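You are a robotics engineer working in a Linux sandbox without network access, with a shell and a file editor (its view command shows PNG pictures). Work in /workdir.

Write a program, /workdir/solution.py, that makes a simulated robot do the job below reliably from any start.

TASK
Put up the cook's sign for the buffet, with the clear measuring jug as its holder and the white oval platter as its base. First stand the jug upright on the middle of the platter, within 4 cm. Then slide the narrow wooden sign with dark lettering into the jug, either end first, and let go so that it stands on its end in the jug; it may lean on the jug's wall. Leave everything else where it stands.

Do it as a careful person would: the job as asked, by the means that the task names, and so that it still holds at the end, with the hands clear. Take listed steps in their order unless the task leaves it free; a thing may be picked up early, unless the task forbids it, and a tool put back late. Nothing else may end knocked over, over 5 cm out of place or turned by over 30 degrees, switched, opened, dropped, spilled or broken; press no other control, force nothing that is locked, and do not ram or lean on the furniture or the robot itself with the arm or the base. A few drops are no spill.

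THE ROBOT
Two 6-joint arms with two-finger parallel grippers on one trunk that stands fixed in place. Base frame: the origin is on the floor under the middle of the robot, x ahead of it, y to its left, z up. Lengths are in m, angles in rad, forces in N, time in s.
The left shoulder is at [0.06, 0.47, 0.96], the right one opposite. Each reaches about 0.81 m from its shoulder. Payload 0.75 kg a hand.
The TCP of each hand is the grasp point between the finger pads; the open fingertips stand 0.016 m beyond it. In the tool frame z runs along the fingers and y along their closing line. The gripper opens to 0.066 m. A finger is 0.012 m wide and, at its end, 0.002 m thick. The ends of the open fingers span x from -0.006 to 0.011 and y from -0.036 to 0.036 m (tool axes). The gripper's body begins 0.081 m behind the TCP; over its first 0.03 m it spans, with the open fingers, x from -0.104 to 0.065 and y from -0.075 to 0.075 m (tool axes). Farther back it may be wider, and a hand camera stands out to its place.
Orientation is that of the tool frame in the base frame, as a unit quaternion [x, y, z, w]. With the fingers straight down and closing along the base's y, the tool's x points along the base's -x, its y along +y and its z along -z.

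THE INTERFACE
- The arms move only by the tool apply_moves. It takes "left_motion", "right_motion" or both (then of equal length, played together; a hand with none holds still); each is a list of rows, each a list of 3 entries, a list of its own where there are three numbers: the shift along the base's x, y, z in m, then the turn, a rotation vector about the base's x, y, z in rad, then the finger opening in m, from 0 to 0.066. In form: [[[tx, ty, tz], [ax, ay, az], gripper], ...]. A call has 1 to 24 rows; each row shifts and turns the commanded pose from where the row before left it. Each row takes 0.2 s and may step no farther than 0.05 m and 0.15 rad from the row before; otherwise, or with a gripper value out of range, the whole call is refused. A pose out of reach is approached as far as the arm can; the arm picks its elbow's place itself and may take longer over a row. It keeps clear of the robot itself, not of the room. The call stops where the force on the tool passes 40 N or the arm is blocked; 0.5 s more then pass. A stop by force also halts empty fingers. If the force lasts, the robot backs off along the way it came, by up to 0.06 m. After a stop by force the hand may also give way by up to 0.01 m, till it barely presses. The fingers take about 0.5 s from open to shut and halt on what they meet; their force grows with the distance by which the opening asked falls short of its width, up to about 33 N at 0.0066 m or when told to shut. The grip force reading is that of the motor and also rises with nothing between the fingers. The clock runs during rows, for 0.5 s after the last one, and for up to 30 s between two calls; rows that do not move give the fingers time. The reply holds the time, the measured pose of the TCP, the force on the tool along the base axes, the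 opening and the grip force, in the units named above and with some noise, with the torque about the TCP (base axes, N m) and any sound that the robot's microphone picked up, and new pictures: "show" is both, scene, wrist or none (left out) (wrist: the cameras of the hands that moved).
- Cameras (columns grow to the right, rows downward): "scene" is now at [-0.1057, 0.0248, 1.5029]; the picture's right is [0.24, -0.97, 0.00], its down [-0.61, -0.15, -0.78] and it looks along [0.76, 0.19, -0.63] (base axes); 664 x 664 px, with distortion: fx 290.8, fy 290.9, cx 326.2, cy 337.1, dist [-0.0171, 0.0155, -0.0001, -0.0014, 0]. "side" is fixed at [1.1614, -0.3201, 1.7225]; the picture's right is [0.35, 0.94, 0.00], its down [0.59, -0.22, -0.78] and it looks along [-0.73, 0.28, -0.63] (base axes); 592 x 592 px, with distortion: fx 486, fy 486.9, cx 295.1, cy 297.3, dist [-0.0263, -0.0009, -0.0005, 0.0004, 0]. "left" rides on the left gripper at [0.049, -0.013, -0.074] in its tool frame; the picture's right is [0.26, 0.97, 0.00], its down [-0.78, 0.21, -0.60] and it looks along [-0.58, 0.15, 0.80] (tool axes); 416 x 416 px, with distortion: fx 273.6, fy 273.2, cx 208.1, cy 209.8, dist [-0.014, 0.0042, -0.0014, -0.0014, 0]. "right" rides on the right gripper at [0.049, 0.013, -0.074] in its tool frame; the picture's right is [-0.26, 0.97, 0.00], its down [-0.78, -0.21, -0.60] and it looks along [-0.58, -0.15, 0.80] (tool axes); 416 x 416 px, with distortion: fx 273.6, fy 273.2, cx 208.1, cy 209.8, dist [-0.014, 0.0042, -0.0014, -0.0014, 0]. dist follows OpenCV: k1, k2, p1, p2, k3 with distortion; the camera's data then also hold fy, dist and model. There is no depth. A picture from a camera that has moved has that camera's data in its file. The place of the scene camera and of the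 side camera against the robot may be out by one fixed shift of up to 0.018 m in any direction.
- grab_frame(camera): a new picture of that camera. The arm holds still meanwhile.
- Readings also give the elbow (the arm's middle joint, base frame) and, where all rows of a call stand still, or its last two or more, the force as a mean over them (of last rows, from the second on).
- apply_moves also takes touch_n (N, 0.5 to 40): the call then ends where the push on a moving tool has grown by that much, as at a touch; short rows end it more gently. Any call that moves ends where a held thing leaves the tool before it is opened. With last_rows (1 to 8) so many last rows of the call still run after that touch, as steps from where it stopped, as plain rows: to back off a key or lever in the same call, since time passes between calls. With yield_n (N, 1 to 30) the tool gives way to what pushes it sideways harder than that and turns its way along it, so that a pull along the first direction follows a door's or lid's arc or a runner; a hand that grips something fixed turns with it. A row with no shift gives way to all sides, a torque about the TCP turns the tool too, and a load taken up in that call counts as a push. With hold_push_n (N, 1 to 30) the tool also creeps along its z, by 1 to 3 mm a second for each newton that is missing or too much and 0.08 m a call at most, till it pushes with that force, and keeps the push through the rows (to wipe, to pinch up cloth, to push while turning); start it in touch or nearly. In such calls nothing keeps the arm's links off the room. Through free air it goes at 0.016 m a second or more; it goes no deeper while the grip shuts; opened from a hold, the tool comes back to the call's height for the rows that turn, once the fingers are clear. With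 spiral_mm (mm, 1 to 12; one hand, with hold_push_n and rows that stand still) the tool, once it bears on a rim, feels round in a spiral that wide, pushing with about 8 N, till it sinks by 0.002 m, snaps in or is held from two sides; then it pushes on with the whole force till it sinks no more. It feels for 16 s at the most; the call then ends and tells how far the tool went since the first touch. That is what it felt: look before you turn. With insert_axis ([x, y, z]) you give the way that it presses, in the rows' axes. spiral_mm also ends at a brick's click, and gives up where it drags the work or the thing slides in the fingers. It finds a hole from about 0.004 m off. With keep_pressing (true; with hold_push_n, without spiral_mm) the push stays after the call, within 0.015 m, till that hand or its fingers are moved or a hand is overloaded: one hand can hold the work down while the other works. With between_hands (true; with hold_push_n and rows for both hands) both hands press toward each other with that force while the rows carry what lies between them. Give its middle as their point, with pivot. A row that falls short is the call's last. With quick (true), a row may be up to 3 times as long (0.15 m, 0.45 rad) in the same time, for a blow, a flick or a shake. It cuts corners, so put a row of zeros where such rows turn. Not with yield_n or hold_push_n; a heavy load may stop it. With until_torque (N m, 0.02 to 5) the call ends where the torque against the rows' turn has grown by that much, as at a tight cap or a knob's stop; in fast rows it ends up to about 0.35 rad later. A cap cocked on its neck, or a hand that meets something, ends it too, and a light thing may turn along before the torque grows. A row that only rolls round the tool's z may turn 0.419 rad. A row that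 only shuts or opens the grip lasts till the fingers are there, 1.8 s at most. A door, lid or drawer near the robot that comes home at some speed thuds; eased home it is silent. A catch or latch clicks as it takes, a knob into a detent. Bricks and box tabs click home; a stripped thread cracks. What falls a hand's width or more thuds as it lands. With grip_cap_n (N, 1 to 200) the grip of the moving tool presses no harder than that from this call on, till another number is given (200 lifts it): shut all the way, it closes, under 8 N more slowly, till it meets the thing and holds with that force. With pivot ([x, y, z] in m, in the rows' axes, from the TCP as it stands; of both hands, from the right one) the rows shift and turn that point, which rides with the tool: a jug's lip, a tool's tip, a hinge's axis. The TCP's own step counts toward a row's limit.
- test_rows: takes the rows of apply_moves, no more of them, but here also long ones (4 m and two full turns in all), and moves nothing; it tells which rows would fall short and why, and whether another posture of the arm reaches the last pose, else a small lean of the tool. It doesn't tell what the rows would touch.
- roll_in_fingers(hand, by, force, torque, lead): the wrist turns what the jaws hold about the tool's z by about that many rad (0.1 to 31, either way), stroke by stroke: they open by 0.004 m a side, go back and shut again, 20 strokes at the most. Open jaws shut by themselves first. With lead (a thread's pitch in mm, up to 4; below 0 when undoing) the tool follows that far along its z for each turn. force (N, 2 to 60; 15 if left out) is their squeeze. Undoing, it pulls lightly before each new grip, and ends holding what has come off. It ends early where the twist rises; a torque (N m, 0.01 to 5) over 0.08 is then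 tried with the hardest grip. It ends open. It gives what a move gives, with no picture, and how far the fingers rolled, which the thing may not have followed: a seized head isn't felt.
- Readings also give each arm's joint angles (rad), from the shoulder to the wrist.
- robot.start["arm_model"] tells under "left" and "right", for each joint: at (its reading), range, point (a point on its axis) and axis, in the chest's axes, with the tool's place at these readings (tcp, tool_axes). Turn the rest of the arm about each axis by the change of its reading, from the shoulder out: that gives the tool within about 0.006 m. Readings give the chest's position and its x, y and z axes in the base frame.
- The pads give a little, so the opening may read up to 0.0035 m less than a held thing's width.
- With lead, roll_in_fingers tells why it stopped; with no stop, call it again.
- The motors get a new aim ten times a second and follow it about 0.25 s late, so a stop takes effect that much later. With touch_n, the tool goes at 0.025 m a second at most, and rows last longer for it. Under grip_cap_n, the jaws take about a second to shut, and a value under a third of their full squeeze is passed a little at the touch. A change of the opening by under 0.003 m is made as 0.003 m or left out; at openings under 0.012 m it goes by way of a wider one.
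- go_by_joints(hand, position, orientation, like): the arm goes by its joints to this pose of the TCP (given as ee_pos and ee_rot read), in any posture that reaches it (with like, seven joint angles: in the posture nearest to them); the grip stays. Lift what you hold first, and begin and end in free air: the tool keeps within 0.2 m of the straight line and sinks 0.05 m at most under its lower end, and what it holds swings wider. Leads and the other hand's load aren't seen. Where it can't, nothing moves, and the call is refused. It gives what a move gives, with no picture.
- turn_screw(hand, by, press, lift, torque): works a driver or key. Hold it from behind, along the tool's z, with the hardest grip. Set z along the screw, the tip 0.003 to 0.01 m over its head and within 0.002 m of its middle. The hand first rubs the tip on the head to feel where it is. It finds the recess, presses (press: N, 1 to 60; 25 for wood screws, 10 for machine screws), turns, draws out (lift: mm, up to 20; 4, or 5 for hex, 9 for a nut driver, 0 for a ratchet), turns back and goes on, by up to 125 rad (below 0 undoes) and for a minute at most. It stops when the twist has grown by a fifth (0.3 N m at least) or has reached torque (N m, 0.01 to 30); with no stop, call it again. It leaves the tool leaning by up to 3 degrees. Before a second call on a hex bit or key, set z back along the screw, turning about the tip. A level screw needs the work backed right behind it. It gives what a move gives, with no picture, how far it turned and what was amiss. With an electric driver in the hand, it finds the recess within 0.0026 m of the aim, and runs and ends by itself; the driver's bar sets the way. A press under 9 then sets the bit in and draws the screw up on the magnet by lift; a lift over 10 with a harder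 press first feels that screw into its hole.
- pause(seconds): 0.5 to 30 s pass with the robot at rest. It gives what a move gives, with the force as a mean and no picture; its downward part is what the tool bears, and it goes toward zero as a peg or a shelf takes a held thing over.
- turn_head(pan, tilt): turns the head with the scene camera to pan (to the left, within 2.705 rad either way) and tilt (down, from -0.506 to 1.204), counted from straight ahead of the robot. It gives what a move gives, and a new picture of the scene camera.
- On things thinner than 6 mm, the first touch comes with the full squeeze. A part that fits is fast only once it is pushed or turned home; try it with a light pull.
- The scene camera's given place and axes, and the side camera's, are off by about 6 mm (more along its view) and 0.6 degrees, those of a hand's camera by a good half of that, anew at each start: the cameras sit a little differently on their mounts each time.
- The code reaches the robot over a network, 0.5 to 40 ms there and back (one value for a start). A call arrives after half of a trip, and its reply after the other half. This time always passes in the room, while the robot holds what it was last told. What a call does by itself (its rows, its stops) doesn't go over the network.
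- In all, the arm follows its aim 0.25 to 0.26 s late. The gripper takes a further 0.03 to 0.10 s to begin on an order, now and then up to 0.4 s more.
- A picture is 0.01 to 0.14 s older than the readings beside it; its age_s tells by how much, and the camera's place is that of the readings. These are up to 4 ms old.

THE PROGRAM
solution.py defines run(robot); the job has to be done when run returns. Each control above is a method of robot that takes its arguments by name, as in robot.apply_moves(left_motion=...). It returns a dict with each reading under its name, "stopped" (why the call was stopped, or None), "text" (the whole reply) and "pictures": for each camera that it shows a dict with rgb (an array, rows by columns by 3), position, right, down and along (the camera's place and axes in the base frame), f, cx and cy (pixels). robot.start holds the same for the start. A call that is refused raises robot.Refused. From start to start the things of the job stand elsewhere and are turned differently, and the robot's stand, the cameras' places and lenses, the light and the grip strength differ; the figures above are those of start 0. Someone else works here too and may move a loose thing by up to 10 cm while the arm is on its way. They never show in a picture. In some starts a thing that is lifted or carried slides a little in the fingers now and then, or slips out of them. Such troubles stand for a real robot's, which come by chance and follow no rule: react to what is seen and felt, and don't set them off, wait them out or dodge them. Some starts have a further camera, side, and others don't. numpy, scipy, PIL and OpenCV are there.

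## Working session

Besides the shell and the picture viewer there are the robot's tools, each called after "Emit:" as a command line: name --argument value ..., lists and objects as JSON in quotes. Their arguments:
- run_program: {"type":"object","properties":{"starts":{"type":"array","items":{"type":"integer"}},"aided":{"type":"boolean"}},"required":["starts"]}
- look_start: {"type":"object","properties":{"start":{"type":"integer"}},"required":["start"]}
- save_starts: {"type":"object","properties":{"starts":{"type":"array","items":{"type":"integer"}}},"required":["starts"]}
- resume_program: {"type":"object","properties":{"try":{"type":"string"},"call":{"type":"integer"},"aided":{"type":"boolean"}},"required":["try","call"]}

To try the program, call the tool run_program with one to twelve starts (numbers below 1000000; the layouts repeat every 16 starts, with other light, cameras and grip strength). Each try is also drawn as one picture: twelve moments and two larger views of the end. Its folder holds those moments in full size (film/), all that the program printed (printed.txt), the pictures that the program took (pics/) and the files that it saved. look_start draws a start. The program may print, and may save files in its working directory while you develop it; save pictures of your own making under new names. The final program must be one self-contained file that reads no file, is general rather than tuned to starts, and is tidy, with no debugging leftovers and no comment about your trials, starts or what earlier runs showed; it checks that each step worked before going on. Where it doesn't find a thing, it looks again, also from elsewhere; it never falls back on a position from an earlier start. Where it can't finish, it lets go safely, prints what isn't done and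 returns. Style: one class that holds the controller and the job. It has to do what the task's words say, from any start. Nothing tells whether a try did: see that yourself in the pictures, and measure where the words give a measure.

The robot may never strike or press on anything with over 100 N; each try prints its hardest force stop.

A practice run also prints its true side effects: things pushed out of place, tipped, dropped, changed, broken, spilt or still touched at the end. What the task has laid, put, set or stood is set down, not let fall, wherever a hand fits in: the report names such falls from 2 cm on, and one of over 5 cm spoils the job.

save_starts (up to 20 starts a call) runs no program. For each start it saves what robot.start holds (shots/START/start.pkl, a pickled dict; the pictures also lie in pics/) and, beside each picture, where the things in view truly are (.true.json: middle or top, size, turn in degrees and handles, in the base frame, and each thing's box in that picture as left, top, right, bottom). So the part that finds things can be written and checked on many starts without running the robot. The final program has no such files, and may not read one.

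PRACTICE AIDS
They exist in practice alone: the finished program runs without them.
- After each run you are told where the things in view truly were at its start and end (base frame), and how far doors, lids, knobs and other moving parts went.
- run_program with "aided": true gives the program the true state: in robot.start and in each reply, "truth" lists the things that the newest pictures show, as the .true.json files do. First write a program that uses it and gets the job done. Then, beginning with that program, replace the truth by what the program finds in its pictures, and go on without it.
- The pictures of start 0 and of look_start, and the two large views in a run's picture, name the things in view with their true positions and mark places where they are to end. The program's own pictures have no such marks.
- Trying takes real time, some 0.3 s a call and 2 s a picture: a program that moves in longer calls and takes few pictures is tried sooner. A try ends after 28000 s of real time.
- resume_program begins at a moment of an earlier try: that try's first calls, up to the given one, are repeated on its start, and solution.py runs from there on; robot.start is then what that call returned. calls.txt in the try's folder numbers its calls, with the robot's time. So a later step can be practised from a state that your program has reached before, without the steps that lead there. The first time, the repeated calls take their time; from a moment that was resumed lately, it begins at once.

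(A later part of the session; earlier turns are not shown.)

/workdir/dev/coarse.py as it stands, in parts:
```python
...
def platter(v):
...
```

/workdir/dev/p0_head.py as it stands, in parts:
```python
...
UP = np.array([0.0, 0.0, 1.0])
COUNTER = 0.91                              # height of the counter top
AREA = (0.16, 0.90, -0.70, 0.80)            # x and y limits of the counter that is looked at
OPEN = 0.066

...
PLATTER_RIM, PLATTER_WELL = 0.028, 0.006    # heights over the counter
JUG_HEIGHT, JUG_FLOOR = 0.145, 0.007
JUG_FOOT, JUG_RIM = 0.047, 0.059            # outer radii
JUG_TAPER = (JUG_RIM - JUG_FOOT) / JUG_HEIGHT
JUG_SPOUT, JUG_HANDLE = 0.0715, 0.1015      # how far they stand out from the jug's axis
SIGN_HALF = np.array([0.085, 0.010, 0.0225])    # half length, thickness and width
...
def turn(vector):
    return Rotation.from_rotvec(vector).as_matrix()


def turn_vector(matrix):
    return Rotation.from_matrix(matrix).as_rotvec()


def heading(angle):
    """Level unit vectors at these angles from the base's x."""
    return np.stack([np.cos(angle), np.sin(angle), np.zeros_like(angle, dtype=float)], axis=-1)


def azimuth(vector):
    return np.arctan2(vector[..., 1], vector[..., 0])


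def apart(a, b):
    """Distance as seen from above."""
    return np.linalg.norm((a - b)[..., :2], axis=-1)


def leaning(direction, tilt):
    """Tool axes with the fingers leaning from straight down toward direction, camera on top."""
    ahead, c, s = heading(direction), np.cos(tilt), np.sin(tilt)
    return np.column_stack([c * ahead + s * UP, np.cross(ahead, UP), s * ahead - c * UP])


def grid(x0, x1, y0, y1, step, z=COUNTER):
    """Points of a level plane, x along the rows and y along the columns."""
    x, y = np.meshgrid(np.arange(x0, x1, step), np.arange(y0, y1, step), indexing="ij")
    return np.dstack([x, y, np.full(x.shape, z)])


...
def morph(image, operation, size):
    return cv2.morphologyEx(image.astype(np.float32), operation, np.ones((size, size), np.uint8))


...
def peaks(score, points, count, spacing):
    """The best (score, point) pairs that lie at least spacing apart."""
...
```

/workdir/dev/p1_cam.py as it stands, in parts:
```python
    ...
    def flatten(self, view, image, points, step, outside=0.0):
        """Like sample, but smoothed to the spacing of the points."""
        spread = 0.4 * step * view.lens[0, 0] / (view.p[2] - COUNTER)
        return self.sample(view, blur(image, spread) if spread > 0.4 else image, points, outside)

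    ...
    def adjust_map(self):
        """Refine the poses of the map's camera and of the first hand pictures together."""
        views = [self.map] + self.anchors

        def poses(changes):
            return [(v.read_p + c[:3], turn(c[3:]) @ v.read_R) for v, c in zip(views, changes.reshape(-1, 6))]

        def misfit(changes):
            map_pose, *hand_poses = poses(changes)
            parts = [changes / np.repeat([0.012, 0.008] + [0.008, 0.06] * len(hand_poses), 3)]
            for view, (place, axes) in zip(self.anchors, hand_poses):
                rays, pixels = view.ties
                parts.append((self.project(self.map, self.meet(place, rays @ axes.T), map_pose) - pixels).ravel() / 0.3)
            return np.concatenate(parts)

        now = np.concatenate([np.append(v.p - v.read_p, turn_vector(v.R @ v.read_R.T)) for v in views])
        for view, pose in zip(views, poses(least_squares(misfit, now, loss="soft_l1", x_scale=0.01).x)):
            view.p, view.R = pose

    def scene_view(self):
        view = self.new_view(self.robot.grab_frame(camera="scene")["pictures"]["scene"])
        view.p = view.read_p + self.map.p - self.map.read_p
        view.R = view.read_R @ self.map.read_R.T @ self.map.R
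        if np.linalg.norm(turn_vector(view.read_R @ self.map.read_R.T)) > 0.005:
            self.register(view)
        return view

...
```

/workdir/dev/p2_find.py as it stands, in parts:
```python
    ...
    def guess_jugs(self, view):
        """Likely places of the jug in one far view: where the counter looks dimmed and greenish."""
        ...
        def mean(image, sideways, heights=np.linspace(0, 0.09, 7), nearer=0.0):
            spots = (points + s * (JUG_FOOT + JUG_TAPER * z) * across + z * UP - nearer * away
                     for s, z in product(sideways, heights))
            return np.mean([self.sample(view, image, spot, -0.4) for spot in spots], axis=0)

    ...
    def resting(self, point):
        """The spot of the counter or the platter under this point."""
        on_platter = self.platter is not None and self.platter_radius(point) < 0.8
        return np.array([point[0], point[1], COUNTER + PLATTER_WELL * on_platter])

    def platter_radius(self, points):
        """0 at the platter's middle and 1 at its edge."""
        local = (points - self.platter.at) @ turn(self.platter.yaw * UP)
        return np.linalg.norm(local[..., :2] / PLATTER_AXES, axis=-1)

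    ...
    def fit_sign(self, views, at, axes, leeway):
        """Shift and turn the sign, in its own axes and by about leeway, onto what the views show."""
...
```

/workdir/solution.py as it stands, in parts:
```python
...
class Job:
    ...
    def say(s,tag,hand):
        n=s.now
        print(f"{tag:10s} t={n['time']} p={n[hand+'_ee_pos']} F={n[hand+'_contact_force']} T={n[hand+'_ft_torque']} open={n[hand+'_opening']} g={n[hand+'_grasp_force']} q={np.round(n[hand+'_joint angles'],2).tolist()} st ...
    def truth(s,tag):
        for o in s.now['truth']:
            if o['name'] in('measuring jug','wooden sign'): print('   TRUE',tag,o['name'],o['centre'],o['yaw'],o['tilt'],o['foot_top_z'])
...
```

```bash
cd /workdir/dev; cat > p3_arm.py <<'E'
    # ---------------------------------------------------------------- arms

    def model_arm(self, hand):
        start = self.robot.start
        model, picture = start["arm_model"][hand], start["pictures"][hand]
        points, at = np.array(model["point"]) + start["chest position"], model["at"]
        upper, fore = points[3] - points[1], points[5] - points[3]
        rise, forward = np.arctan2(upper[2], upper[0]), np.arctan2(fore[2], fore[0])
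        p, R = self.read_pose(hand)
        sight = R.T @ (np.array(picture["along"]) - 0.2 * np.array(picture["down"]))
        return Thing(shoulder=points[1], upper=np.linalg.norm(upper), fore=np.linalg.norm(fore),
                     palm=np.linalg.norm(np.array(model["tcp"]) - model["point"][5]),
                     rise=rise + at[1], straight=at[3] - rise + forward, sense=np.sign(model["axis"][0][2]),
                     limits=np.array(model["range"]), home=(p, R), opening=OPEN, load=None,
                     camera=R.T @ (picture["position"] - p), sight=sight / np.linalg.norm(sight),
                     shift=np.zeros(3), skew=np.eye(3))

    def read_pose(self, hand):
        return np.array(self.now[hand + "_ee_pos"]), Rotation.from_quat(self.now[hand + "_ee_rot"]).as_matrix()

    def pose(self, hand):
        """Where the tool truly is, as far as the pictures have told."""
        arm, (p, R) = self.arms[hand], self.read_pose(hand)
        return p + arm.shift, arm.skew @ R

    def as_read(self, hand, p, R):
        arm = self.arms[hand]
        return p - arm.shift, arm.skew.T @ R

    def bearing(self, hand, point):
        return azimuth(point - self.arms[hand].shoulder)

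    def joints(self, hand, p, R):
        """Joint angles for a tool pose, with the elbow up and the wrist bent down; None if out of reach."""
        arm, (p, R) = self.arms[hand], self.as_read(hand, p, R)
        wrist = p - arm.palm * R[:, 2] - arm.shoulder
        span = np.linalg.norm(wrist)
        cosine = (span ** 2 - arm.upper ** 2 - arm.fore ** 2) / (2 * arm.upper * arm.fore)
        if abs(cosine) >= 1:
            return None
        bend, yaw = np.arccos(cosine), azimuth(wrist)
        rise = np.arcsin(wrist[2] / span) + np.arctan2(arm.fore * np.sin(bend), arm.upper + arm.fore * cosine)
        local = Rotation.from_euler("ZY", [yaw, bend - rise]).as_matrix().T @ R[:, ::-1] * (1, 1, -1)
        twist, roll = np.arctan2(local[1, 0], -local[2, 0]), np.arctan2(local[0, 1], local[0, 2])
        return np.array([arm.sense * yaw, arm.rise - rise, 0, arm.straight + bend,
                         arm.sense * twist, np.arccos(np.clip(local[0, 0], -1, 1)), arm.sense * roll])

    def tool_at(self, hand, q):
        arm = self.arms[hand]
        upper = Rotation.from_euler("ZY", [arm.sense * q[0], q[1] - arm.rise]).as_matrix()
        fore = upper @ turn([0, q[3] - arm.straight, 0])
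        tool = fore @ Rotation.from_euler("XYX", q[4:] * (arm.sense, 1, arm.sense)).as_matrix()
        p = arm.shoulder + arm.upper * upper[:, 0] + arm.fore * fore[:, 0] + arm.palm * tool[:, 0]
        return p + arm.shift, arm.skew @ (tool * (1, 1, -1))[:, ::-1]

    def strain(self, hand, poses):
        """How awkward the worst of these successive poses is; infinite if the arm can't go through them."""
        arm, worst, before = self.arms[hand], 0.0, None
        for pose in poses:
            q = self.joints(hand, *pose)
            if q is None or (before is not None and np.abs(q - before).max() > 1.8):
                return np.inf
            room = np.delete(np.minimum(q - arm.limits[:, 0], arm.limits[:, 1] - q), 2).min()
            bend, before = q[3] - arm.straight, q
            if room < 0.12 or bend < 0.45 or q[5] < 0.25:
                return np.inf
            worst = max(worst, 3 * max(0, 0.85 - bend) + 2 * max(0, 0.55 - q[5]) + 3 * max(0, 0.4 - room))
        return worst

    @staticmethod
    def hand_points(p, R, opening):
        """Points on the fingers, and points on the rest of the hand."""
        fingers = [(x * (0.009 + 0.29 * back), y * (opening / 2 + thick * (0.01 + 0.45 * back)), -back)
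                   for back in (-0.016, 0, 0.02, 0.05) for y in (-1, 1) for x, thick in ((-1, 0), (1, 0), (0, 1))]
        body = list(product((-0.025, 0.025), (-0.075, -0.04, 0, 0.04, 0.075), (-0.081,)))
        body += product((0.04, 0.065), (-0.022, 0.022), (-0.065, -0.09))
        body += product((-0.06, -0.104), (-0.022, 0.022), (-0.09, -0.135))
        body += product((-0.035, 0.035), (-0.035, 0.035), (-0.14, -0.21))
        return p + np.array(fingers) @ R.T, p + np.array(body) @ R.T

    @staticmethod
    def sign_points(at, axes):
        return at + (np.array(list(product(np.linspace(-1, 1, 7), (-1, 1), (-1, 1)))) * SIGN_HALF) @ axes.T

    def gap(self, points, ignore=()):
        """The least room between these points and the counter, the platter, the jug and the sign."""
        def box(at, axes, half):
            beyond = np.abs((points - at) @ axes) - half
            return np.linalg.norm(np.maximum(beyond, 0), axis=1) + np.minimum(beyond.max(axis=1), 0)

        gaps = {"counter": points[:, 2] - COUNTER}
        if self.platter:
            radius = np.maximum(self.platter_radius(points), 1e-3)
            height = np.interp(radius, (0.6, 0.97), (PLATTER_WELL, PLATTER_RIM))
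            gaps["platter"] = np.maximum(apart(points, self.platter.at) * (1 - 1 / radius), gaps["counter"] - height)
        if self.jug:
            foot, axes = self.jug.at, turn(self.jug.yaw * UP)
            z = points[:, 2] - foot[2]
            gaps["wall"] = np.maximum(apart(points, foot) - JUG_FOOT - JUG_TAPER * np.minimum(z, JUG_HEIGHT), z - JUG_HEIGHT)
            gaps["handle"] = box(foot + axes @ (0.08, 0, 0.085), axes, (JUG_HANDLE - 0.08, 0.01, 0.052))
            gaps["spout"] = box(foot + axes @ (-0.06, 0, JUG_HEIGHT - 0.015), axes, (JUG_SPOUT - 0.06, 0.016, 0.015))
        if self.sign:
            gaps["sign"] = box(self.sign.at, self.sign.R, SIGN_HALF)
        return min(gap.min() for name, gap in gaps.items() if name not in ignore)

    def hand_gap(self, pose, opening=OPEN, ignore=()):
        return self.gap(np.vstack(self.hand_points(*pose, opening)), ignore)

    def command(self, hand, rows, **options):
        """Play rows of (shift, turn) and make sure that nothing stopped the hand or fell out of it."""
        arm = self.arms[hand]
        for first in range(0, len(rows), 24):
            motion = [[list(map(float, shift)), list(map(float, spin)), float(arm.opening)]
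                      for shift, spin in rows[first:first + 24]]
            self.now = self.robot.apply_moves(**{hand + "_motion": motion}, **options)
            if arm.load and self.now[hand + "_opening"] < arm.load.least_opening:
                name, arm.load = arm.load.name, None
                raise RuntimeError(f"the {name} slipped out of the {hand} hand")
            if self.now["stopped"]:
                raise RuntimeError(self.now["stopped"])

    def glide(self, hand, poses, pace=0.03):
        """Go through the poses on straight lines, pace metres a row."""
        (p, R), rows = self.read_pose(hand), []
        for pose in poses:
            next_p, next_R = self.as_read(hand, *pose)
            shift, spin = next_p - p, turn_vector(next_R @ R.T)
            count = int(max(np.linalg.norm(shift) / pace, np.linalg.norm(spin) / 0.12)) + 1
            rows += [(shift / count, spin / count)] * count
            p, R = next_p, next_R
        self.command(hand, rows)
        if np.linalg.norm(self.read_pose(hand)[0] - p) > 0.04:
            raise RuntimeError(f"the {hand} arm fell short")

    def settle(self, hand, pose, within=0.0025):
        """Make up for the arm's sag and friction."""
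        for _ in range(4):
            p, R = self.pose(hand)
            if np.linalg.norm(pose[0] - p) < within and np.linalg.norm(turn_vector(pose[1] @ R.T)) < 0.02:
                return
            self.glide(hand, [pose], 0.015)

    def set_fingers(self, hand, opening):
        self.arms[hand].opening = opening
        self.command(hand, [STILL] * 4)
        return self.now[hand + "_opening"]

    def set_down(self, hand):
        """Lower the hand until what it holds bears on something."""
        self.command(hand, [STILL] * 8, hold_push_n=3, insert_axis=[0, 0, -1])

    def sweep(self, hand, first, last):
        """Poses on the way from one set of joint angles to another."""
        count = int(np.abs(last - first).max() / 0.1) + 2
        return [self.tool_at(hand, q) for q in np.linspace(first, last, count)[1:]]

    def travel(self, hand, pose):
        """Take the empty hand to a pose by its joints, over the things if they are in the way."""
        first, last = np.array(self.now[hand + "_joint angles"]), self.joints(hand, *pose)
        if last is None:
            raise RuntimeError(f"a pose is out of the {hand} arm's reach")
        lift = np.array([0, -0.35, 0, 0, 0, 0, 0])
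        routes = ([first, last], [first, last + lift, last], [first, first + lift, last],
                  [first, first + lift, last + lift, last])
        wanted = min(0.04, self.hand_gap(self.tool_at(hand, first)) - 0.002, self.hand_gap(pose) - 0.002)

        def room(route):
            poses = [pose for leg in zip(route, route[1:]) for pose in self.sweep(hand, *leg)]
            return min(wanted, min(self.hand_gap(pose) for pose in poses))

        route = max(routes, key=room)
        for a, b in zip(route, route[1:]):
            for q in np.linspace(a, b, int(np.abs(b - a).max() / 1.6) + 2)[1:]:
                p, R = self.as_read(hand, *self.tool_at(hand, q))
                self.now = self.robot.go_by_joints(hand=hand, position=p.tolist(), like=q.tolist(),
                                                   orientation=Rotation.from_matrix(R).as_quat().tolist())
                if self.now["stopped"]:
                    raise RuntimeError(self.now["stopped"])

    def park(self, hand):
        arm = self.arms[hand]
        if np.linalg.norm(self.read_pose(hand)[0] - arm.home[0]) > 0.05:
            self.travel(hand, (arm.home[0] + arm.shift, arm.skew @ arm.home[1]))

    def roll_side(self, hand):
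        """To which side of its arm a hand with the camera on top can point without rolling all the way round."""
        roll = self.now[hand + "_joint angles"][6]
        return -np.sign(roll) if abs(roll) < 0.3 and False else (np.sign(roll) * self.arms[hand].sense if abs(roll) > 0.3 else -self.arms[hand].sense)

E
cat > p4_job.py <<'E'
    # ---------------------------------------------------------------- the jug

    def lookouts(self, hand, target):
        """Poses from which the hand's camera looks down on the target from different sides."""
        arm, side = self.arms[hand], self.roll_side(hand)

        def lookout(aside, tilt):
            R = leaning(self.bearing(hand, target) + side * aside, tilt)
            return target - R @ (0.25 * arm.sight + arm.camera), R

        for aside, least in ((0.35, 0.8), (0.9, 0.9), (0.5, 0.6), (0.6, 1.1)):
            choices = [(self.strain(hand, [lookout(aside, tilt)]) + 2 * tilt, tilt) for tilt in np.arange(least, 1.5, 0.05)]
            cost, tilt = min(choices)
            if cost < np.inf:
                yield lookout(aside, tilt)

    def survey_jug(self, hand, near):
        """Look down on this place until two pictures agree on the jug. Returns it and the pictures."""
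        views = []
        for pose in self.lookouts(hand, near + 0.125 * UP):
            self.travel(hand, pose)
            view = self.hand_view(hand)
            if view.ties is None:
                continue
            views.append(view)
            if len(views) < 2:
                continue
            finds = [self.find_jug(v, [o for o in views if o is not v] + [self.map], near) for v in views]
            newest = finds[-1]
            same = [f for f in finds if f.score > 0.2 and apart(f.at, newest.at) < 0.008]
            if newest.score > 0.2 and len(same) >= 2:
                turns = np.mean([f.turns for f in same], axis=0)
                yaw = np.radians(3 * turns.argmax())
                return Thing(at=np.mean([f.at for f in same], axis=0), yaw=yaw, turns=turns), views
        return None, views

    def nearer_hand(self, point):
        """The left hand does all it can reach, since it serves the platter."""
        left, right = (apart(point, self.arms[hand].shoulder) for hand in ("left", "right"))
        return "left" if left < max(right, 0.66) else "right"

    def locate_jug(self, scene, expected):
        for near in expected + self.guess_jugs(scene):
            hand = self.nearer_hand(near)
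            self.park("left" if hand == "right" else "right")
            jug, views = self.survey_jug(hand, self.resting(near))
            if jug:
                return jug, views
        raise RuntimeError("the jug was not found")

    @staticmethod
    def pinch(foot, direction, side, tilt):
        """The pose that pinches the jug's wall on that side, with the fingers leaning along the rim."""
        out, ahead = heading(direction + side * np.pi / 2), heading(direction)
        p = foot + (JUG_RIM - 0.006) * out + (0.004 + 0.0135 * tilt) * ahead + (JUG_HEIGHT - 0.035 + 0.025 * tilt) * UP
        return p, turn(JUG_TAPER * np.cross(UP, out)) @ leaning(direction, tilt)

    def way_to_rim(self, foot, direction, side, tilt):
        (p, R), ahead = self.pinch(foot, direction, side, tilt), heading(direction)
        return [(p + 0.075 * UP - 0.045 * ahead, R), (p + (0.06 - 0.03 * tilt) * UP - 0.008 * ahead, R), (p, R)]

    def plan_landing(self, hand, goal, side, tilt, roll_side):
        """(strain, direction) of the best way to hold the jug when it is set down at goal."""
        def strain(direction):
            p, R = self.pinch(goal, direction, side, tilt)
            return self.strain(hand, [(p + 0.045 * UP, R)] + self.way_to_rim(goal, direction, side, tilt))

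        directions = self.bearing(hand, goal) + roll_side * np.array([0.25, 0.4, 0.55, 0.7])
        return min((strain(direction), direction) for direction in directions)

    def plan_jug_move(self, hand, goal):
        """The easiest grip on the rim, clear of handle and spout, that takes the jug to goal; or None."""
        jug, plans = self.jug, []
        for roll_side, side, tilt in product((1, -1), (1, -1), np.radians([25, 35, 45, 52])):
            landing = self.plan_landing(hand, goal, side, tilt, roll_side)[0]
            for aside in np.arange(0.25, 1.2, 0.15):
                direction = self.bearing(hand, jug.at) + roll_side * aside
                askew = np.arcsin(abs(np.sin(direction - jug.yaw)))
                way = self.way_to_rim(jug.at, direction, side, tilt)
                cost = max(landing, self.strain(hand, way)) + 1.5 * tilt + 3 * max(0, askew - 0.25)
                cost += 0.1 * (roll_side != self.roll_side(hand))
                if cost < np.inf and askew < 0.65 and self.hand_gap(way[-1], ignore=["wall"]) > 0.005:
                    plans.append(Thing(cost=cost, hand=hand, direction=direction, side=side, tilt=tilt, roll_side=roll_side))
        return min(plans, key=lambda plan: plan.cost, default=None)

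    def relay_spot(self, scene):
        """A free spot of the counter that both arms reach."""
        step = 0.01
        points = grid(*AREA, step)
        tone = self.flatten(self.map, self.map.tone, points, step, -9.0)
        stone = morph((tone.min(axis=2) > -0.45) & (np.ptp(tone, axis=2) < 0.3), cv2.MORPH_CLOSE, 3)
        room = cv2.distanceTransform(np.pad(stone.astype(np.uint8), 1), cv2.DIST_L2, 5)[1:-1, 1:-1] * step
        from_platter = apart(points, self.platter.at) * (1 - 1 / np.maximum(self.platter_radius(points), 1e-3))
        cost = np.maximum(apart(points, self.arms["left"].shoulder), 0.56)
        cost += 2 * np.maximum(0, apart(points, self.arms["right"].shoulder) - 0.6) + 0.1 * apart(points, self.jug.at)
        cost += 10 * np.maximum(0, 0.08 - room) + 10 * np.maximum(0, 0.08 - from_platter)
        if self.sign:
            from_sign = apart(points[:, :, None], self.sign_points(self.sign.at, self.sign.R)).min(axis=2)
            cost += 5 * np.maximum(0, JUG_HANDLE + 0.02 - from_sign)
        return peaks(-cost, points, 1, 0)[0][1]

    def take_jug(self, plan, views):
        hand, grip = plan.hand, (plan.direction, plan.side, plan.tilt)
        hover = self.way_to_rim(self.jug.at, *grip)[0]
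        self.travel(hand, (hover[0] + 0.02 * UP - 0.02 * heading(plan.direction), hover[1]))
        self.glide(hand, [hover])
        view = self.hand_view(hand)
        seen = self.find_jug(view, views + [self.map], self.jug.at)
        if seen.score < 0.15 or apart(seen.at, self.jug.at) > 0.012:
            self.expected = [seen.at, self.jug.at]
            raise RuntimeError("the jug is no longer where it was")
        self.jug.at = (self.jug.at + seen.at) / 2
        _, above, pinch = self.way_to_rim(self.jug.at, *grip)
        self.glide(hand, [above], 0.02)
        self.settle(hand, above, 0.004)
        self.glide(hand, [pinch], 0.012)
        self.settle(hand, pinch)
        if not 0.002 < self.set_fingers(hand, 0.0) < 0.025:
            raise RuntimeError("the fingers did not get the jug's rim")
        self.arms[hand].load = Thing(name="jug", least_opening=0.001)

    def carry_jug(self, plan, foot, direction, goal, height):
        """Take the held jug from over foot to over goal, higher where it passes the sign."""
        last = self.plan_landing(plan.hand, goal, plan.side, plan.tilt, plan.roll_side)
        if last[0] == np.inf:
            raise RuntimeError("the jug's place is out of reach")
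        poses = []
        for share in np.linspace(0, 1, int(apart(foot, goal) / 0.03) + 2):
            spot = foot + share * (goal - foot)
            spot[2] = COUNTER + height
            if self.sign and apart(self.sign_points(self.sign.at, self.sign.R), spot).min() < JUG_HANDLE + 0.03:
                spot[2] = max(spot[2], COUNTER + 2 * SIGN_HALF[2] + 0.02)
            poses.append(self.pinch(spot, direction + share * (last[1] - direction), plan.side, plan.tilt))
        self.glide(plan.hand, poses[:1], 0.012)
        self.settle(plan.hand, poses[0], 0.006)
        self.glide(plan.hand, poses[1:], 0.02)
        return last[1]

    def move_jug(self, scene, views):
        """Take the jug to the platter, or, if the left hand can't, to where that hand can get it."""
        goal, plan = self.platter.at, self.plan_jug_move("left", self.platter.at)
        to_platter = plan is not None and plan.cost < 2.3
        if not to_platter:
            spot = self.relay_spot(scene)
            relay = self.plan_jug_move("right", spot) if apart(spot, self.jug.at) > 0.04 else None
            if relay is None and plan is None:
                raise RuntimeError("neither hand can move the jug")
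            to_platter = relay is None
            if relay:
                goal, plan = spot, relay
        hand = plan.hand
        self.park("left" if hand == "right" else "right")
        self.take_jug(plan, views)
        foot, direction = self.jug.at, plan.direction
        self.expected = [goal, foot]
        for _ in range(3):
            direction = self.carry_jug(plan, foot, direction, goal, 0.05 if to_platter else 0.025)
            foot = goal
            if not to_platter:
                break
            self.platter = self.find_platter([self.scene_view(), self.hand_view(hand)]) or self.platter
            goal = self.platter.at
            if apart(foot, goal) < 0.012:
                break
        self.jug = Thing(at=goal, yaw=self.jug.yaw + direction - plan.direction)
        self.expected = [goal]
        way = self.way_to_rim(goal, direction, plan.side, plan.tilt)
        low = (way[-1][0] + 0.015 * UP, way[-1][1])
        self.glide(hand, [low], 0.012)
        self.settle(hand, low, 0.005)
        self.set_down(hand)
        self.arms[hand].load = None
        self.set_fingers(hand, 0.04)
        self.glide(hand, way[1::-1], 0.015)
        self.set_fingers(hand, OPEN)

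    # ---------------------------------------------------------------- the sign

    def sign_grip(self, sign, end, tilt):
        """The pose, and the width between the fingers, for taking the sign by that end from above."""
        along = sign.R[:, 0] * -end
        upright = 1 + np.abs(sign.R[2, 1:]).argmax()
        top = sign.R[:, upright] * np.sign(sign.R[2, upright])
        frame = np.column_stack([-along, np.cross(along, top), top])
        p = sign.at - (SIGN_HALF[0] - 0.016) * along + 0.004 * top
        return (p, frame @ leaning(0.0, -tilt)), 2 * SIGN_HALF[3 - upright]

    def way_to_sign(self, sign, end, tilt):
        (p, R), _ = self.sign_grip(sign, end, tilt)
        return [(p - 0.1 * R[:, 2] + 0.04 * UP, R), (p - 0.06 * R[:, 2], R), (p, R)]

    def plan_sign_grip(self):
        plans = []
        for end, tilt in product((1, -1), np.radians([25, 35, 45])):
            way, width = self.way_to_sign(self.sign, end, tilt), self.sign_grip(self.sign, end, tilt)[1]
            lifted = (way[-1][0] + 0.12 * UP, way[-1][1])
            cost = self.strain("left", way + [lifted]) + 2 * abs(tilt - np.radians(35))
            for opening in np.arange(OPEN, width + 0.015, -0.007):
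                room = min(self.hand_gap(pose, opening, ["sign", "counter"]) for pose in way + [lifted])
                if room > 0 and cost < np.inf:
                    tight = 60 * max(0, 0.012 - min(room, (opening - width) / 2))
                    plans.append(Thing(cost=cost + tight, end=end, tilt=tilt, opening=opening))
        if not plans:
            raise RuntimeError("the sign lies where the hand can't take it")
        return min(plans, key=lambda plan: plan.cost)

    def take_sign(self, scene):
        hand, views = "left", [scene]
        plan = self.plan_sign_grip()
        self.set_fingers(hand, OPEN)
        for stage in (0, 1):
            pose = self.way_to_sign(self.sign, plan.end, plan.tilt)[stage]
            if stage == 0:
                self.travel(hand, pose)
            else:
                self.glide(hand, [pose], 0.02)
                self.settle(hand, pose, 0.004)
            views.append(self.hand_view(hand))
            seen = self.find_sign(views)
            if seen is None or apart(seen.at, self.sign.at) > 0.025:
                raise RuntimeError("the sign is no longer where it was")
            self.sign = seen
            plan = self.plan_sign_grip()
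        _, near, grip = self.way_to_sign(self.sign, plan.end, plan.tilt)
        width = self.sign_grip(self.sign, plan.end, plan.tilt)[1]
        self.arms[hand].opening = plan.opening
        near = ((near[0] + 2 * grip[0]) / 3 + 0.02 * UP, grip[1])
        self.glide(hand, [near], 0.015)
        self.settle(hand, near)
        self.glide(hand, [grip], 0.01)
        self.settle(hand, grip)
        if abs(self.set_fingers(hand, 0.0) - width + 0.001) > 0.005:
            raise RuntimeError("the fingers did not get the sign")
        p, R = self.pose(hand)
        axes = grip[1].T @ self.sign.R * (-plan.end, -plan.end, 1)
        self.arms[hand].load = Thing(name="sign", least_opening=width - 0.008, at=R.T @ (self.sign.at - p) * (1, 0, 1), R=axes)
        self.sign = None
        return grip

    def held_sign(self, pose):
        load = self.arms["left"].load
        return pose[0] + pose[1] @ load.at, pose[1] @ load.R

    def way_into_jug(self, direction, lean):
        """Tool poses that bring the sign's foot beside the jug, over its mouth, half way in and near its floor."""
        load = self.arms["left"].load
        along = load.R[:, 0]
        foot, tilt = load.at + SIGN_HALF[0] * along, np.arctan2(-along[0], along[2])
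        back = -heading(self.bearing("left", self.jug.at))
        stations = ((0.11, JUG_HEIGHT + 0.035, lean), (0, JUG_HEIGHT + 0.025, lean), (0, 0.085, lean / 2),
                    (0, JUG_FLOOR + 0.02, 0))
        poses = []
        for distance, height, slant in stations:
            R = leaning(direction, tilt + slant)
            poses.append((self.jug.at + distance * back + height * UP - R @ foot, R))
        return poses

    def plan_insertion(self, start):
        """The easiest way into the jug for the held sign, with the swing that leads there from start."""
        plans, first = [], self.joints("left", *start)
        for aside, lean in product((-0.55, -0.35, 0.25, 0.4, 0.55, 0.7), (0.0, 0.12, 0.24, 0.36, 0.48)):
            direction = self.bearing("left", self.jug.at) + aside
            way = self.way_into_jug(direction, lean)
            cost = self.strain("left", way) + lean
            if cost < np.inf:
                last = self.joints("left", *way[0])
                plans.append(Thing(cost=cost + 0.3 * np.abs(last - first).max(), direction=direction, lean=lean, last=last))
        for plan in sorted(plans, key=lambda plan: plan.cost):
            plan.swing = self.sweep("left", first, plan.last)
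            if all(min(self.hand_gap(pose, 0.02), self.gap(self.sign_points(*self.held_sign(pose)))) > 0.02 for pose in plan.swing):
                return plan
        raise RuntimeError("there is no way into the jug")

    def check_held_sign(self, views):
        """Measure how the sign sits in the fingers now."""
        load, (p, R) = self.arms["left"].load, self.pose("left")
        closing = np.abs(load.R[1]) > 0.7
        leeway = np.append(np.where(closing, 0.002, 0.02), np.where(closing, 0.3, 0.01))
        seen = self.fit_sign(views, *self.held_sign((p, R)), leeway)
        if seen.score > 0.5:
            load.at, load.R = R.T @ (seen.at - p), R.T @ seen.R
        return seen

    def put_sign_in(self, grip, views):
        hand = "left"
        lifted = (grip[0] + 0.12 * UP, grip[1])
        plan = self.plan_insertion(lifted)
        self.glide(hand, [lifted], 0.015)
        self.glide(hand, plan.swing)
        scene, view = self.scene_view(), self.hand_view(hand)
        self.check_held_sign([scene, view])
        seen = self.find_jug(scene, [self.map], self.jug.at)
        _, over, inside, low = self.way_into_jug(plan.direction, plan.lean)
        self.glide(hand, [over], 0.02)
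        self.settle(hand, over, 0.004)
        self.check_held_sign([self.scene_view(), self.hand_view(hand)])
        _, over, inside, low = self.way_into_jug(plan.direction, plan.lean)
        self.settle(hand, over, 0.004)
        self.glide(hand, [inside], 0.012)
        self.settle(hand, inside, 0.005)
        self.glide(hand, [low], 0.012)
        self.settle(hand, low, 0.005)
        self.set_down(hand)
        width = self.now[hand + "_opening"]
        self.arms[hand].load = None
        self.set_fingers(hand, min(width + 0.025, OPEN))
        p, R = self.pose(hand)
        self.glide(hand, [(p - 0.07 * R[:, 2], R)], 0.012)
        self.set_fingers(hand, OPEN)
        self.sign = Thing(at=self.jug.at + (JUG_FLOOR + SIGN_HALF[0]) * UP, R=turn(plan.direction * UP) @ turn([0, np.pi / 2, 0]))

    # ---------------------------------------------------------------- the job

    def __init__(self, robot):
        self.robot, self.now = robot, robot.start
        self.arms = {hand: self.model_arm(hand) for hand in ("left", "right")}
        self.platter = self.jug = self.sign = None
        self.expected, self.anchors = [], []
        self.map = self.new_view(robot.start["pictures"]["scene"])
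        for hand in self.arms:
            self.hand_view(hand, robot.start["pictures"][hand])

    def step(self):
        scene = self.scene_view()
        self.platter = self.find_platter([scene]) or self.platter
        self.sign = self.find_sign([scene]) or self.sign
        self.jug, views = self.locate_jug(scene, self.expected)
        self.expected = [self.jug.at]
        self.platter = self.find_platter([self.map if len(self.anchors) < 5 else scene] + views) or self.platter
        if apart(self.jug.at, self.platter.at) > 0.022:
            self.move_jug(scene, views)
            return False
        self.put_sign_in(self.take_sign(scene), views)
        self.park("left")
        return True

    def run(self):
        for _ in range(6):
            try:
                if self.step():
                    break
            except RuntimeError as trouble:
                print("Trouble:", trouble)
                for hand, arm in self.arms.items():
                    if arm.load:
                        return
                    if np.linalg.norm(self.read_pose(hand)[0] - arm.home[0]) > 0.05:
                        self.set_fingers(hand, OPEN)
                        p, R = self.pose(hand)
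                        self.glide(hand, [(p + 0.05 * UP - 0.04 * heading(self.bearing(hand, p)), R)])
                        self.park(hand)


def run(robot):
    SignJob(robot).run()
E
cat > devtail.py <<'E'


# ======== development wrapper
import pickle, time, traceback
np.set_printoptions(precision=3, suppress=True, linewidth=200)
class Spy:
    def __init__(s, robot):
        s.r = robot; s.start = robot.start; s.Refused = robot.Refused; s.log = [('start', {}, robot.start)]; s.truth = {}; s.note(robot.start); s.n = 0
    def note(s, r):
        for o in r.get('truth') or []: s.truth[o['name']] = o
    def __getattr__(s, name):
        def call(**kw):
            r = getattr(s.r, name)(**kw); s.log.append((name, kw, r)); s.n += 1
            if r.get('pictures'): s.note(r)
            h = kw.get('hand') or ('left' if 'left_motion' in kw else 'right' if 'right_motion' in kw else None)
            if h and 'time' in r:
                extra = {k: v for k, v in kw.items() if k not in ('hand', 'left_motion', 'right_motion', 'position', 'orientation', 'like')}
                print(f"  . {s.n} {name[:5]} {h} t={r['time']} p={r[h+'_ee_pos']} F={r[h+'_contact_force']} o={r[h+'_opening']} q={np.round(r[h+'_joint angles'],2).tolist()} {extra or ''} {r['stopped'] or ''}".replace(', ', ','))
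                for k in r:
                    if k not in s.start and k not in ('pictures',) and 'mean force' not in k and 'joints allow' not in k: print('  . key', k, r[k])
            return r
        return call
def mm(v): return (np.asarray(v) * 1000).round(1)
class Dev(SignJob):
    def tj(s):
        j = s.robot.truth.get('measuring jug')
        if not j: return None
        y = np.radians(j['yaw']); return np.array(j['centre']) - 0.015 * heading(y), y, j['tilt']
    def vi(s, v): return getattr(v, 'n', 0)
    def new_view(s, pic):
        v = super().new_view(pic); v.n = s.robot.n; return v
    def hand_view(s, hand, picture=None):
        v = super().hand_view(hand, picture); a = s.arms[hand]
        p, R = s.pose(hand); r = s.read_pose(hand)
        print(f"VIEW {v.n} {hand} ok={v.ties is not None} shift={mm(p - r[0])} skew={np.degrees(turn_vector(R @ r[1].T)).round(1)} q={np.round(s.now[hand + '_joint angles'], 2)}")
        s.robot.log.append(('view', {'hand': hand, 'n': v.n}, dict(p=v.p, R=v.R, ok=v.ties is not None, q=s.now[hand + '_joint angles'], read=r, map=(s.map.p, s.map.R))))
        return v
    def find_jug(s, view, others, near, *a, **k):
        f = super().find_jug(view, others, near, *a, **k); t = s.tj()
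        err = f" err={mm(f.at - t[0])[:2]} yawerr={(3 * f.turns.argmax() - np.degrees(t[1]) + 180) % 360 - 180:.0f} tilt={t[2]}" if t else ''
        print(f"JUG view {view.n} at={f.at} score={f.score:.2f} handle={f.turns.max():.2f}@{3 * f.turns.argmax()}{err}")
        s.robot.log.append(('find_jug', {}, dict(view=view.n, others=[o.n for o in others], near=near, at=f.at, truth=t, platter=s.platter)))
        return f
    def find_platter(s, views):
        f = super().find_platter(views); t = s.robot.truth.get('serving platter')
        print('PLATTER', [v.n for v in views], f and f"at={f.at} yaw={np.degrees(f.yaw):.0f} score={f.score:.2f}", f and t and f"err={mm(f.at - t['centre'])[:2]}")
        return f
    def report_sign(s, tag, views, f):
        t = s.robot.truth.get('wooden sign')
        print(tag, [v.n for v in views], f and f"at={f.at} d={f.R[:, 0]} up={f.R[2]} ov={np.round(f.overlaps, 2)}", f and t and f"err={mm(f.at - t['centre'])} yaw={t['yaw']} tilt={t['tilt']}")
    def find_sign(s, views, *a, **k):
        f = super().find_sign(views, *a, **k); s.report_sign('SIGN', views, f); return f
    def check_held_sign(s, views):
        l = s.arms['left'].load; b = l.at.copy(), l.R[:, 0].copy(); nom = s.held_sign(s.pose('left'))
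        f = super().check_held_sign(views); s.report_sign('HELD', views, f); t = s.robot.truth.get('wooden sign')
        print('     in hand', mm(b[0]), '->', mm(l.at), 'angle', np.degrees([np.arctan2(-b[1][0], b[1][2]), np.arctan2(-l.R[0, 0], l.R[2, 0])]).round(1), t and f"nominal err={mm(nom[0] - t['centre'])}")
        return f
    def plan_jug_move(s, hand, goal):
        p = super().plan_jug_move(hand, goal)
        print('PLAN jug', hand, goal, p and f"cost={p.cost:.2f} tilt={np.degrees(p.tilt):.0f} aside={p.direction - s.bearing(hand, s.jug.at):.2f} side={p.side} askew={np.degrees(np.arcsin(abs(np.sin(p.direction - s.jug.yaw)))):.0f}"); return p
    def plan_sign_grip(s, *a, **k):
        p = super().plan_sign_grip(*a, **k); print(f"PLAN grip cost={p.cost:.2f} end={p.end} tilt={np.degrees(p.tilt):.0f} open={p.opening:.3f}"); return p
    def plan_insertion(s, *a, **k):
        p = super().plan_insertion(*a, **k); print(f"PLAN insert cost={p.cost:.2f} aside={p.direction - s.bearing('left', s.jug.at):.2f} lean={p.lean}"); return p
    def true_now(s, tag):
        if s.robot.start.get('truth'):
            print('TRUE', tag, s.robot.n, *[f"{o['name'][-4:]} {o['centre']} yaw={o['yaw']} tilt={o['tilt']} z={o['foot_top_z']}" for o in s.now.get('truth', []) if o['name'] in ('measuring jug', 'wooden sign')])
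    def set_fingers(s, hand, opening):
        s.true_now('before fingers'); w = super().set_fingers(hand, opening); s.true_now(f'fingers {opening:.3f}->{w}'); return w
    def set_down(s, hand, *a, **k):
        s.true_now('before set_down'); return super().set_down(hand, *a, **k)
def run(robot):
    spy = Spy(robot); t = time.process_time()
    try: Dev(spy).run()
    except Exception: traceback.print_exc(file=__import__('sys').stdout); raise
    finally:
        print('cpu', time.process_time() - t); pickle.dump(spy.log, open('log.pkl', 'wb'))
E
cat > build.py <<'E'
import sys
rd=lambda n: open('/workdir/dev/'+n).read()
src=rd('p0_head.py')+'\nclass SignJob:\n'+rd('p1_cam.py')+rd('p2_find.py')+rd('p3_arm.py')+rd('p4_job.py')
open('/workdir/dev/core.py','w').write(src)
open('/workdir/solution.py','w').write(src+('' if 'final' in sys.argv else rd('devtail.py')))
E
sed -i 's/^OPEN = 0.066/OPEN = 0.066\nSTILL = (np.zeros(3), np.zeros(3))/' p0_head.py
python3 build.py; python3 - <<'E'
import pickle
from core import *
st=pickle.load(open('../shots/0/start.pkl','rb'))
j=SignJob(Thing(start=st))
for h in ('left','right'):
    print(j.joints(h,*j.pose(h)).round(3), st[h+'_joint angles'])
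    q=np.array([0.4,0.2,0,1.2,0.5,0.9,2.5]); print(j.joints(h,*j.tool_at(h,q)).round(3))
    for a in (0.4,-0.4): print(h,a,j.joints(h,j.arms[h].shoulder+[0.5,0,0.1],leaning(a,0.8)).round(2), j.arms[h].sense)
E
```

```text
[ 0.    -0.336  0.     1.586 -0.     1.9   -0.004] [0.0, -0.335, 0.0, 1.585, 0.0, 1.901, -0.003]
[0.4 0.2 0.  1.2 0.5 0.9 2.5]
left 0.4 [ 0.15  0.06  0.    1.69 -0.58  0.76 -2.32] -1.0
left -0.4 [-0.15  0.06  0.    1.68  0.56  0.77  2.29] -1.0
[ 1.000e-03 -3.360e-01  0.000e+00  1.584e+00 -2.000e-03  1.900e+00
 -2.000e-03] [0.0, -0.337, 0.0, 1.583, -0.002, 1.901, -0.003]
[0.4 0.2 0.  1.2 0.5 0.9 2.5]
right 0.4 [-0.17  0.04  0.    1.73  0.61  0.73  2.22] 1.0
right -0.4 [ 0.14  0.03  0.    1.75 -0.63  0.7  -2.26] 1.0
```

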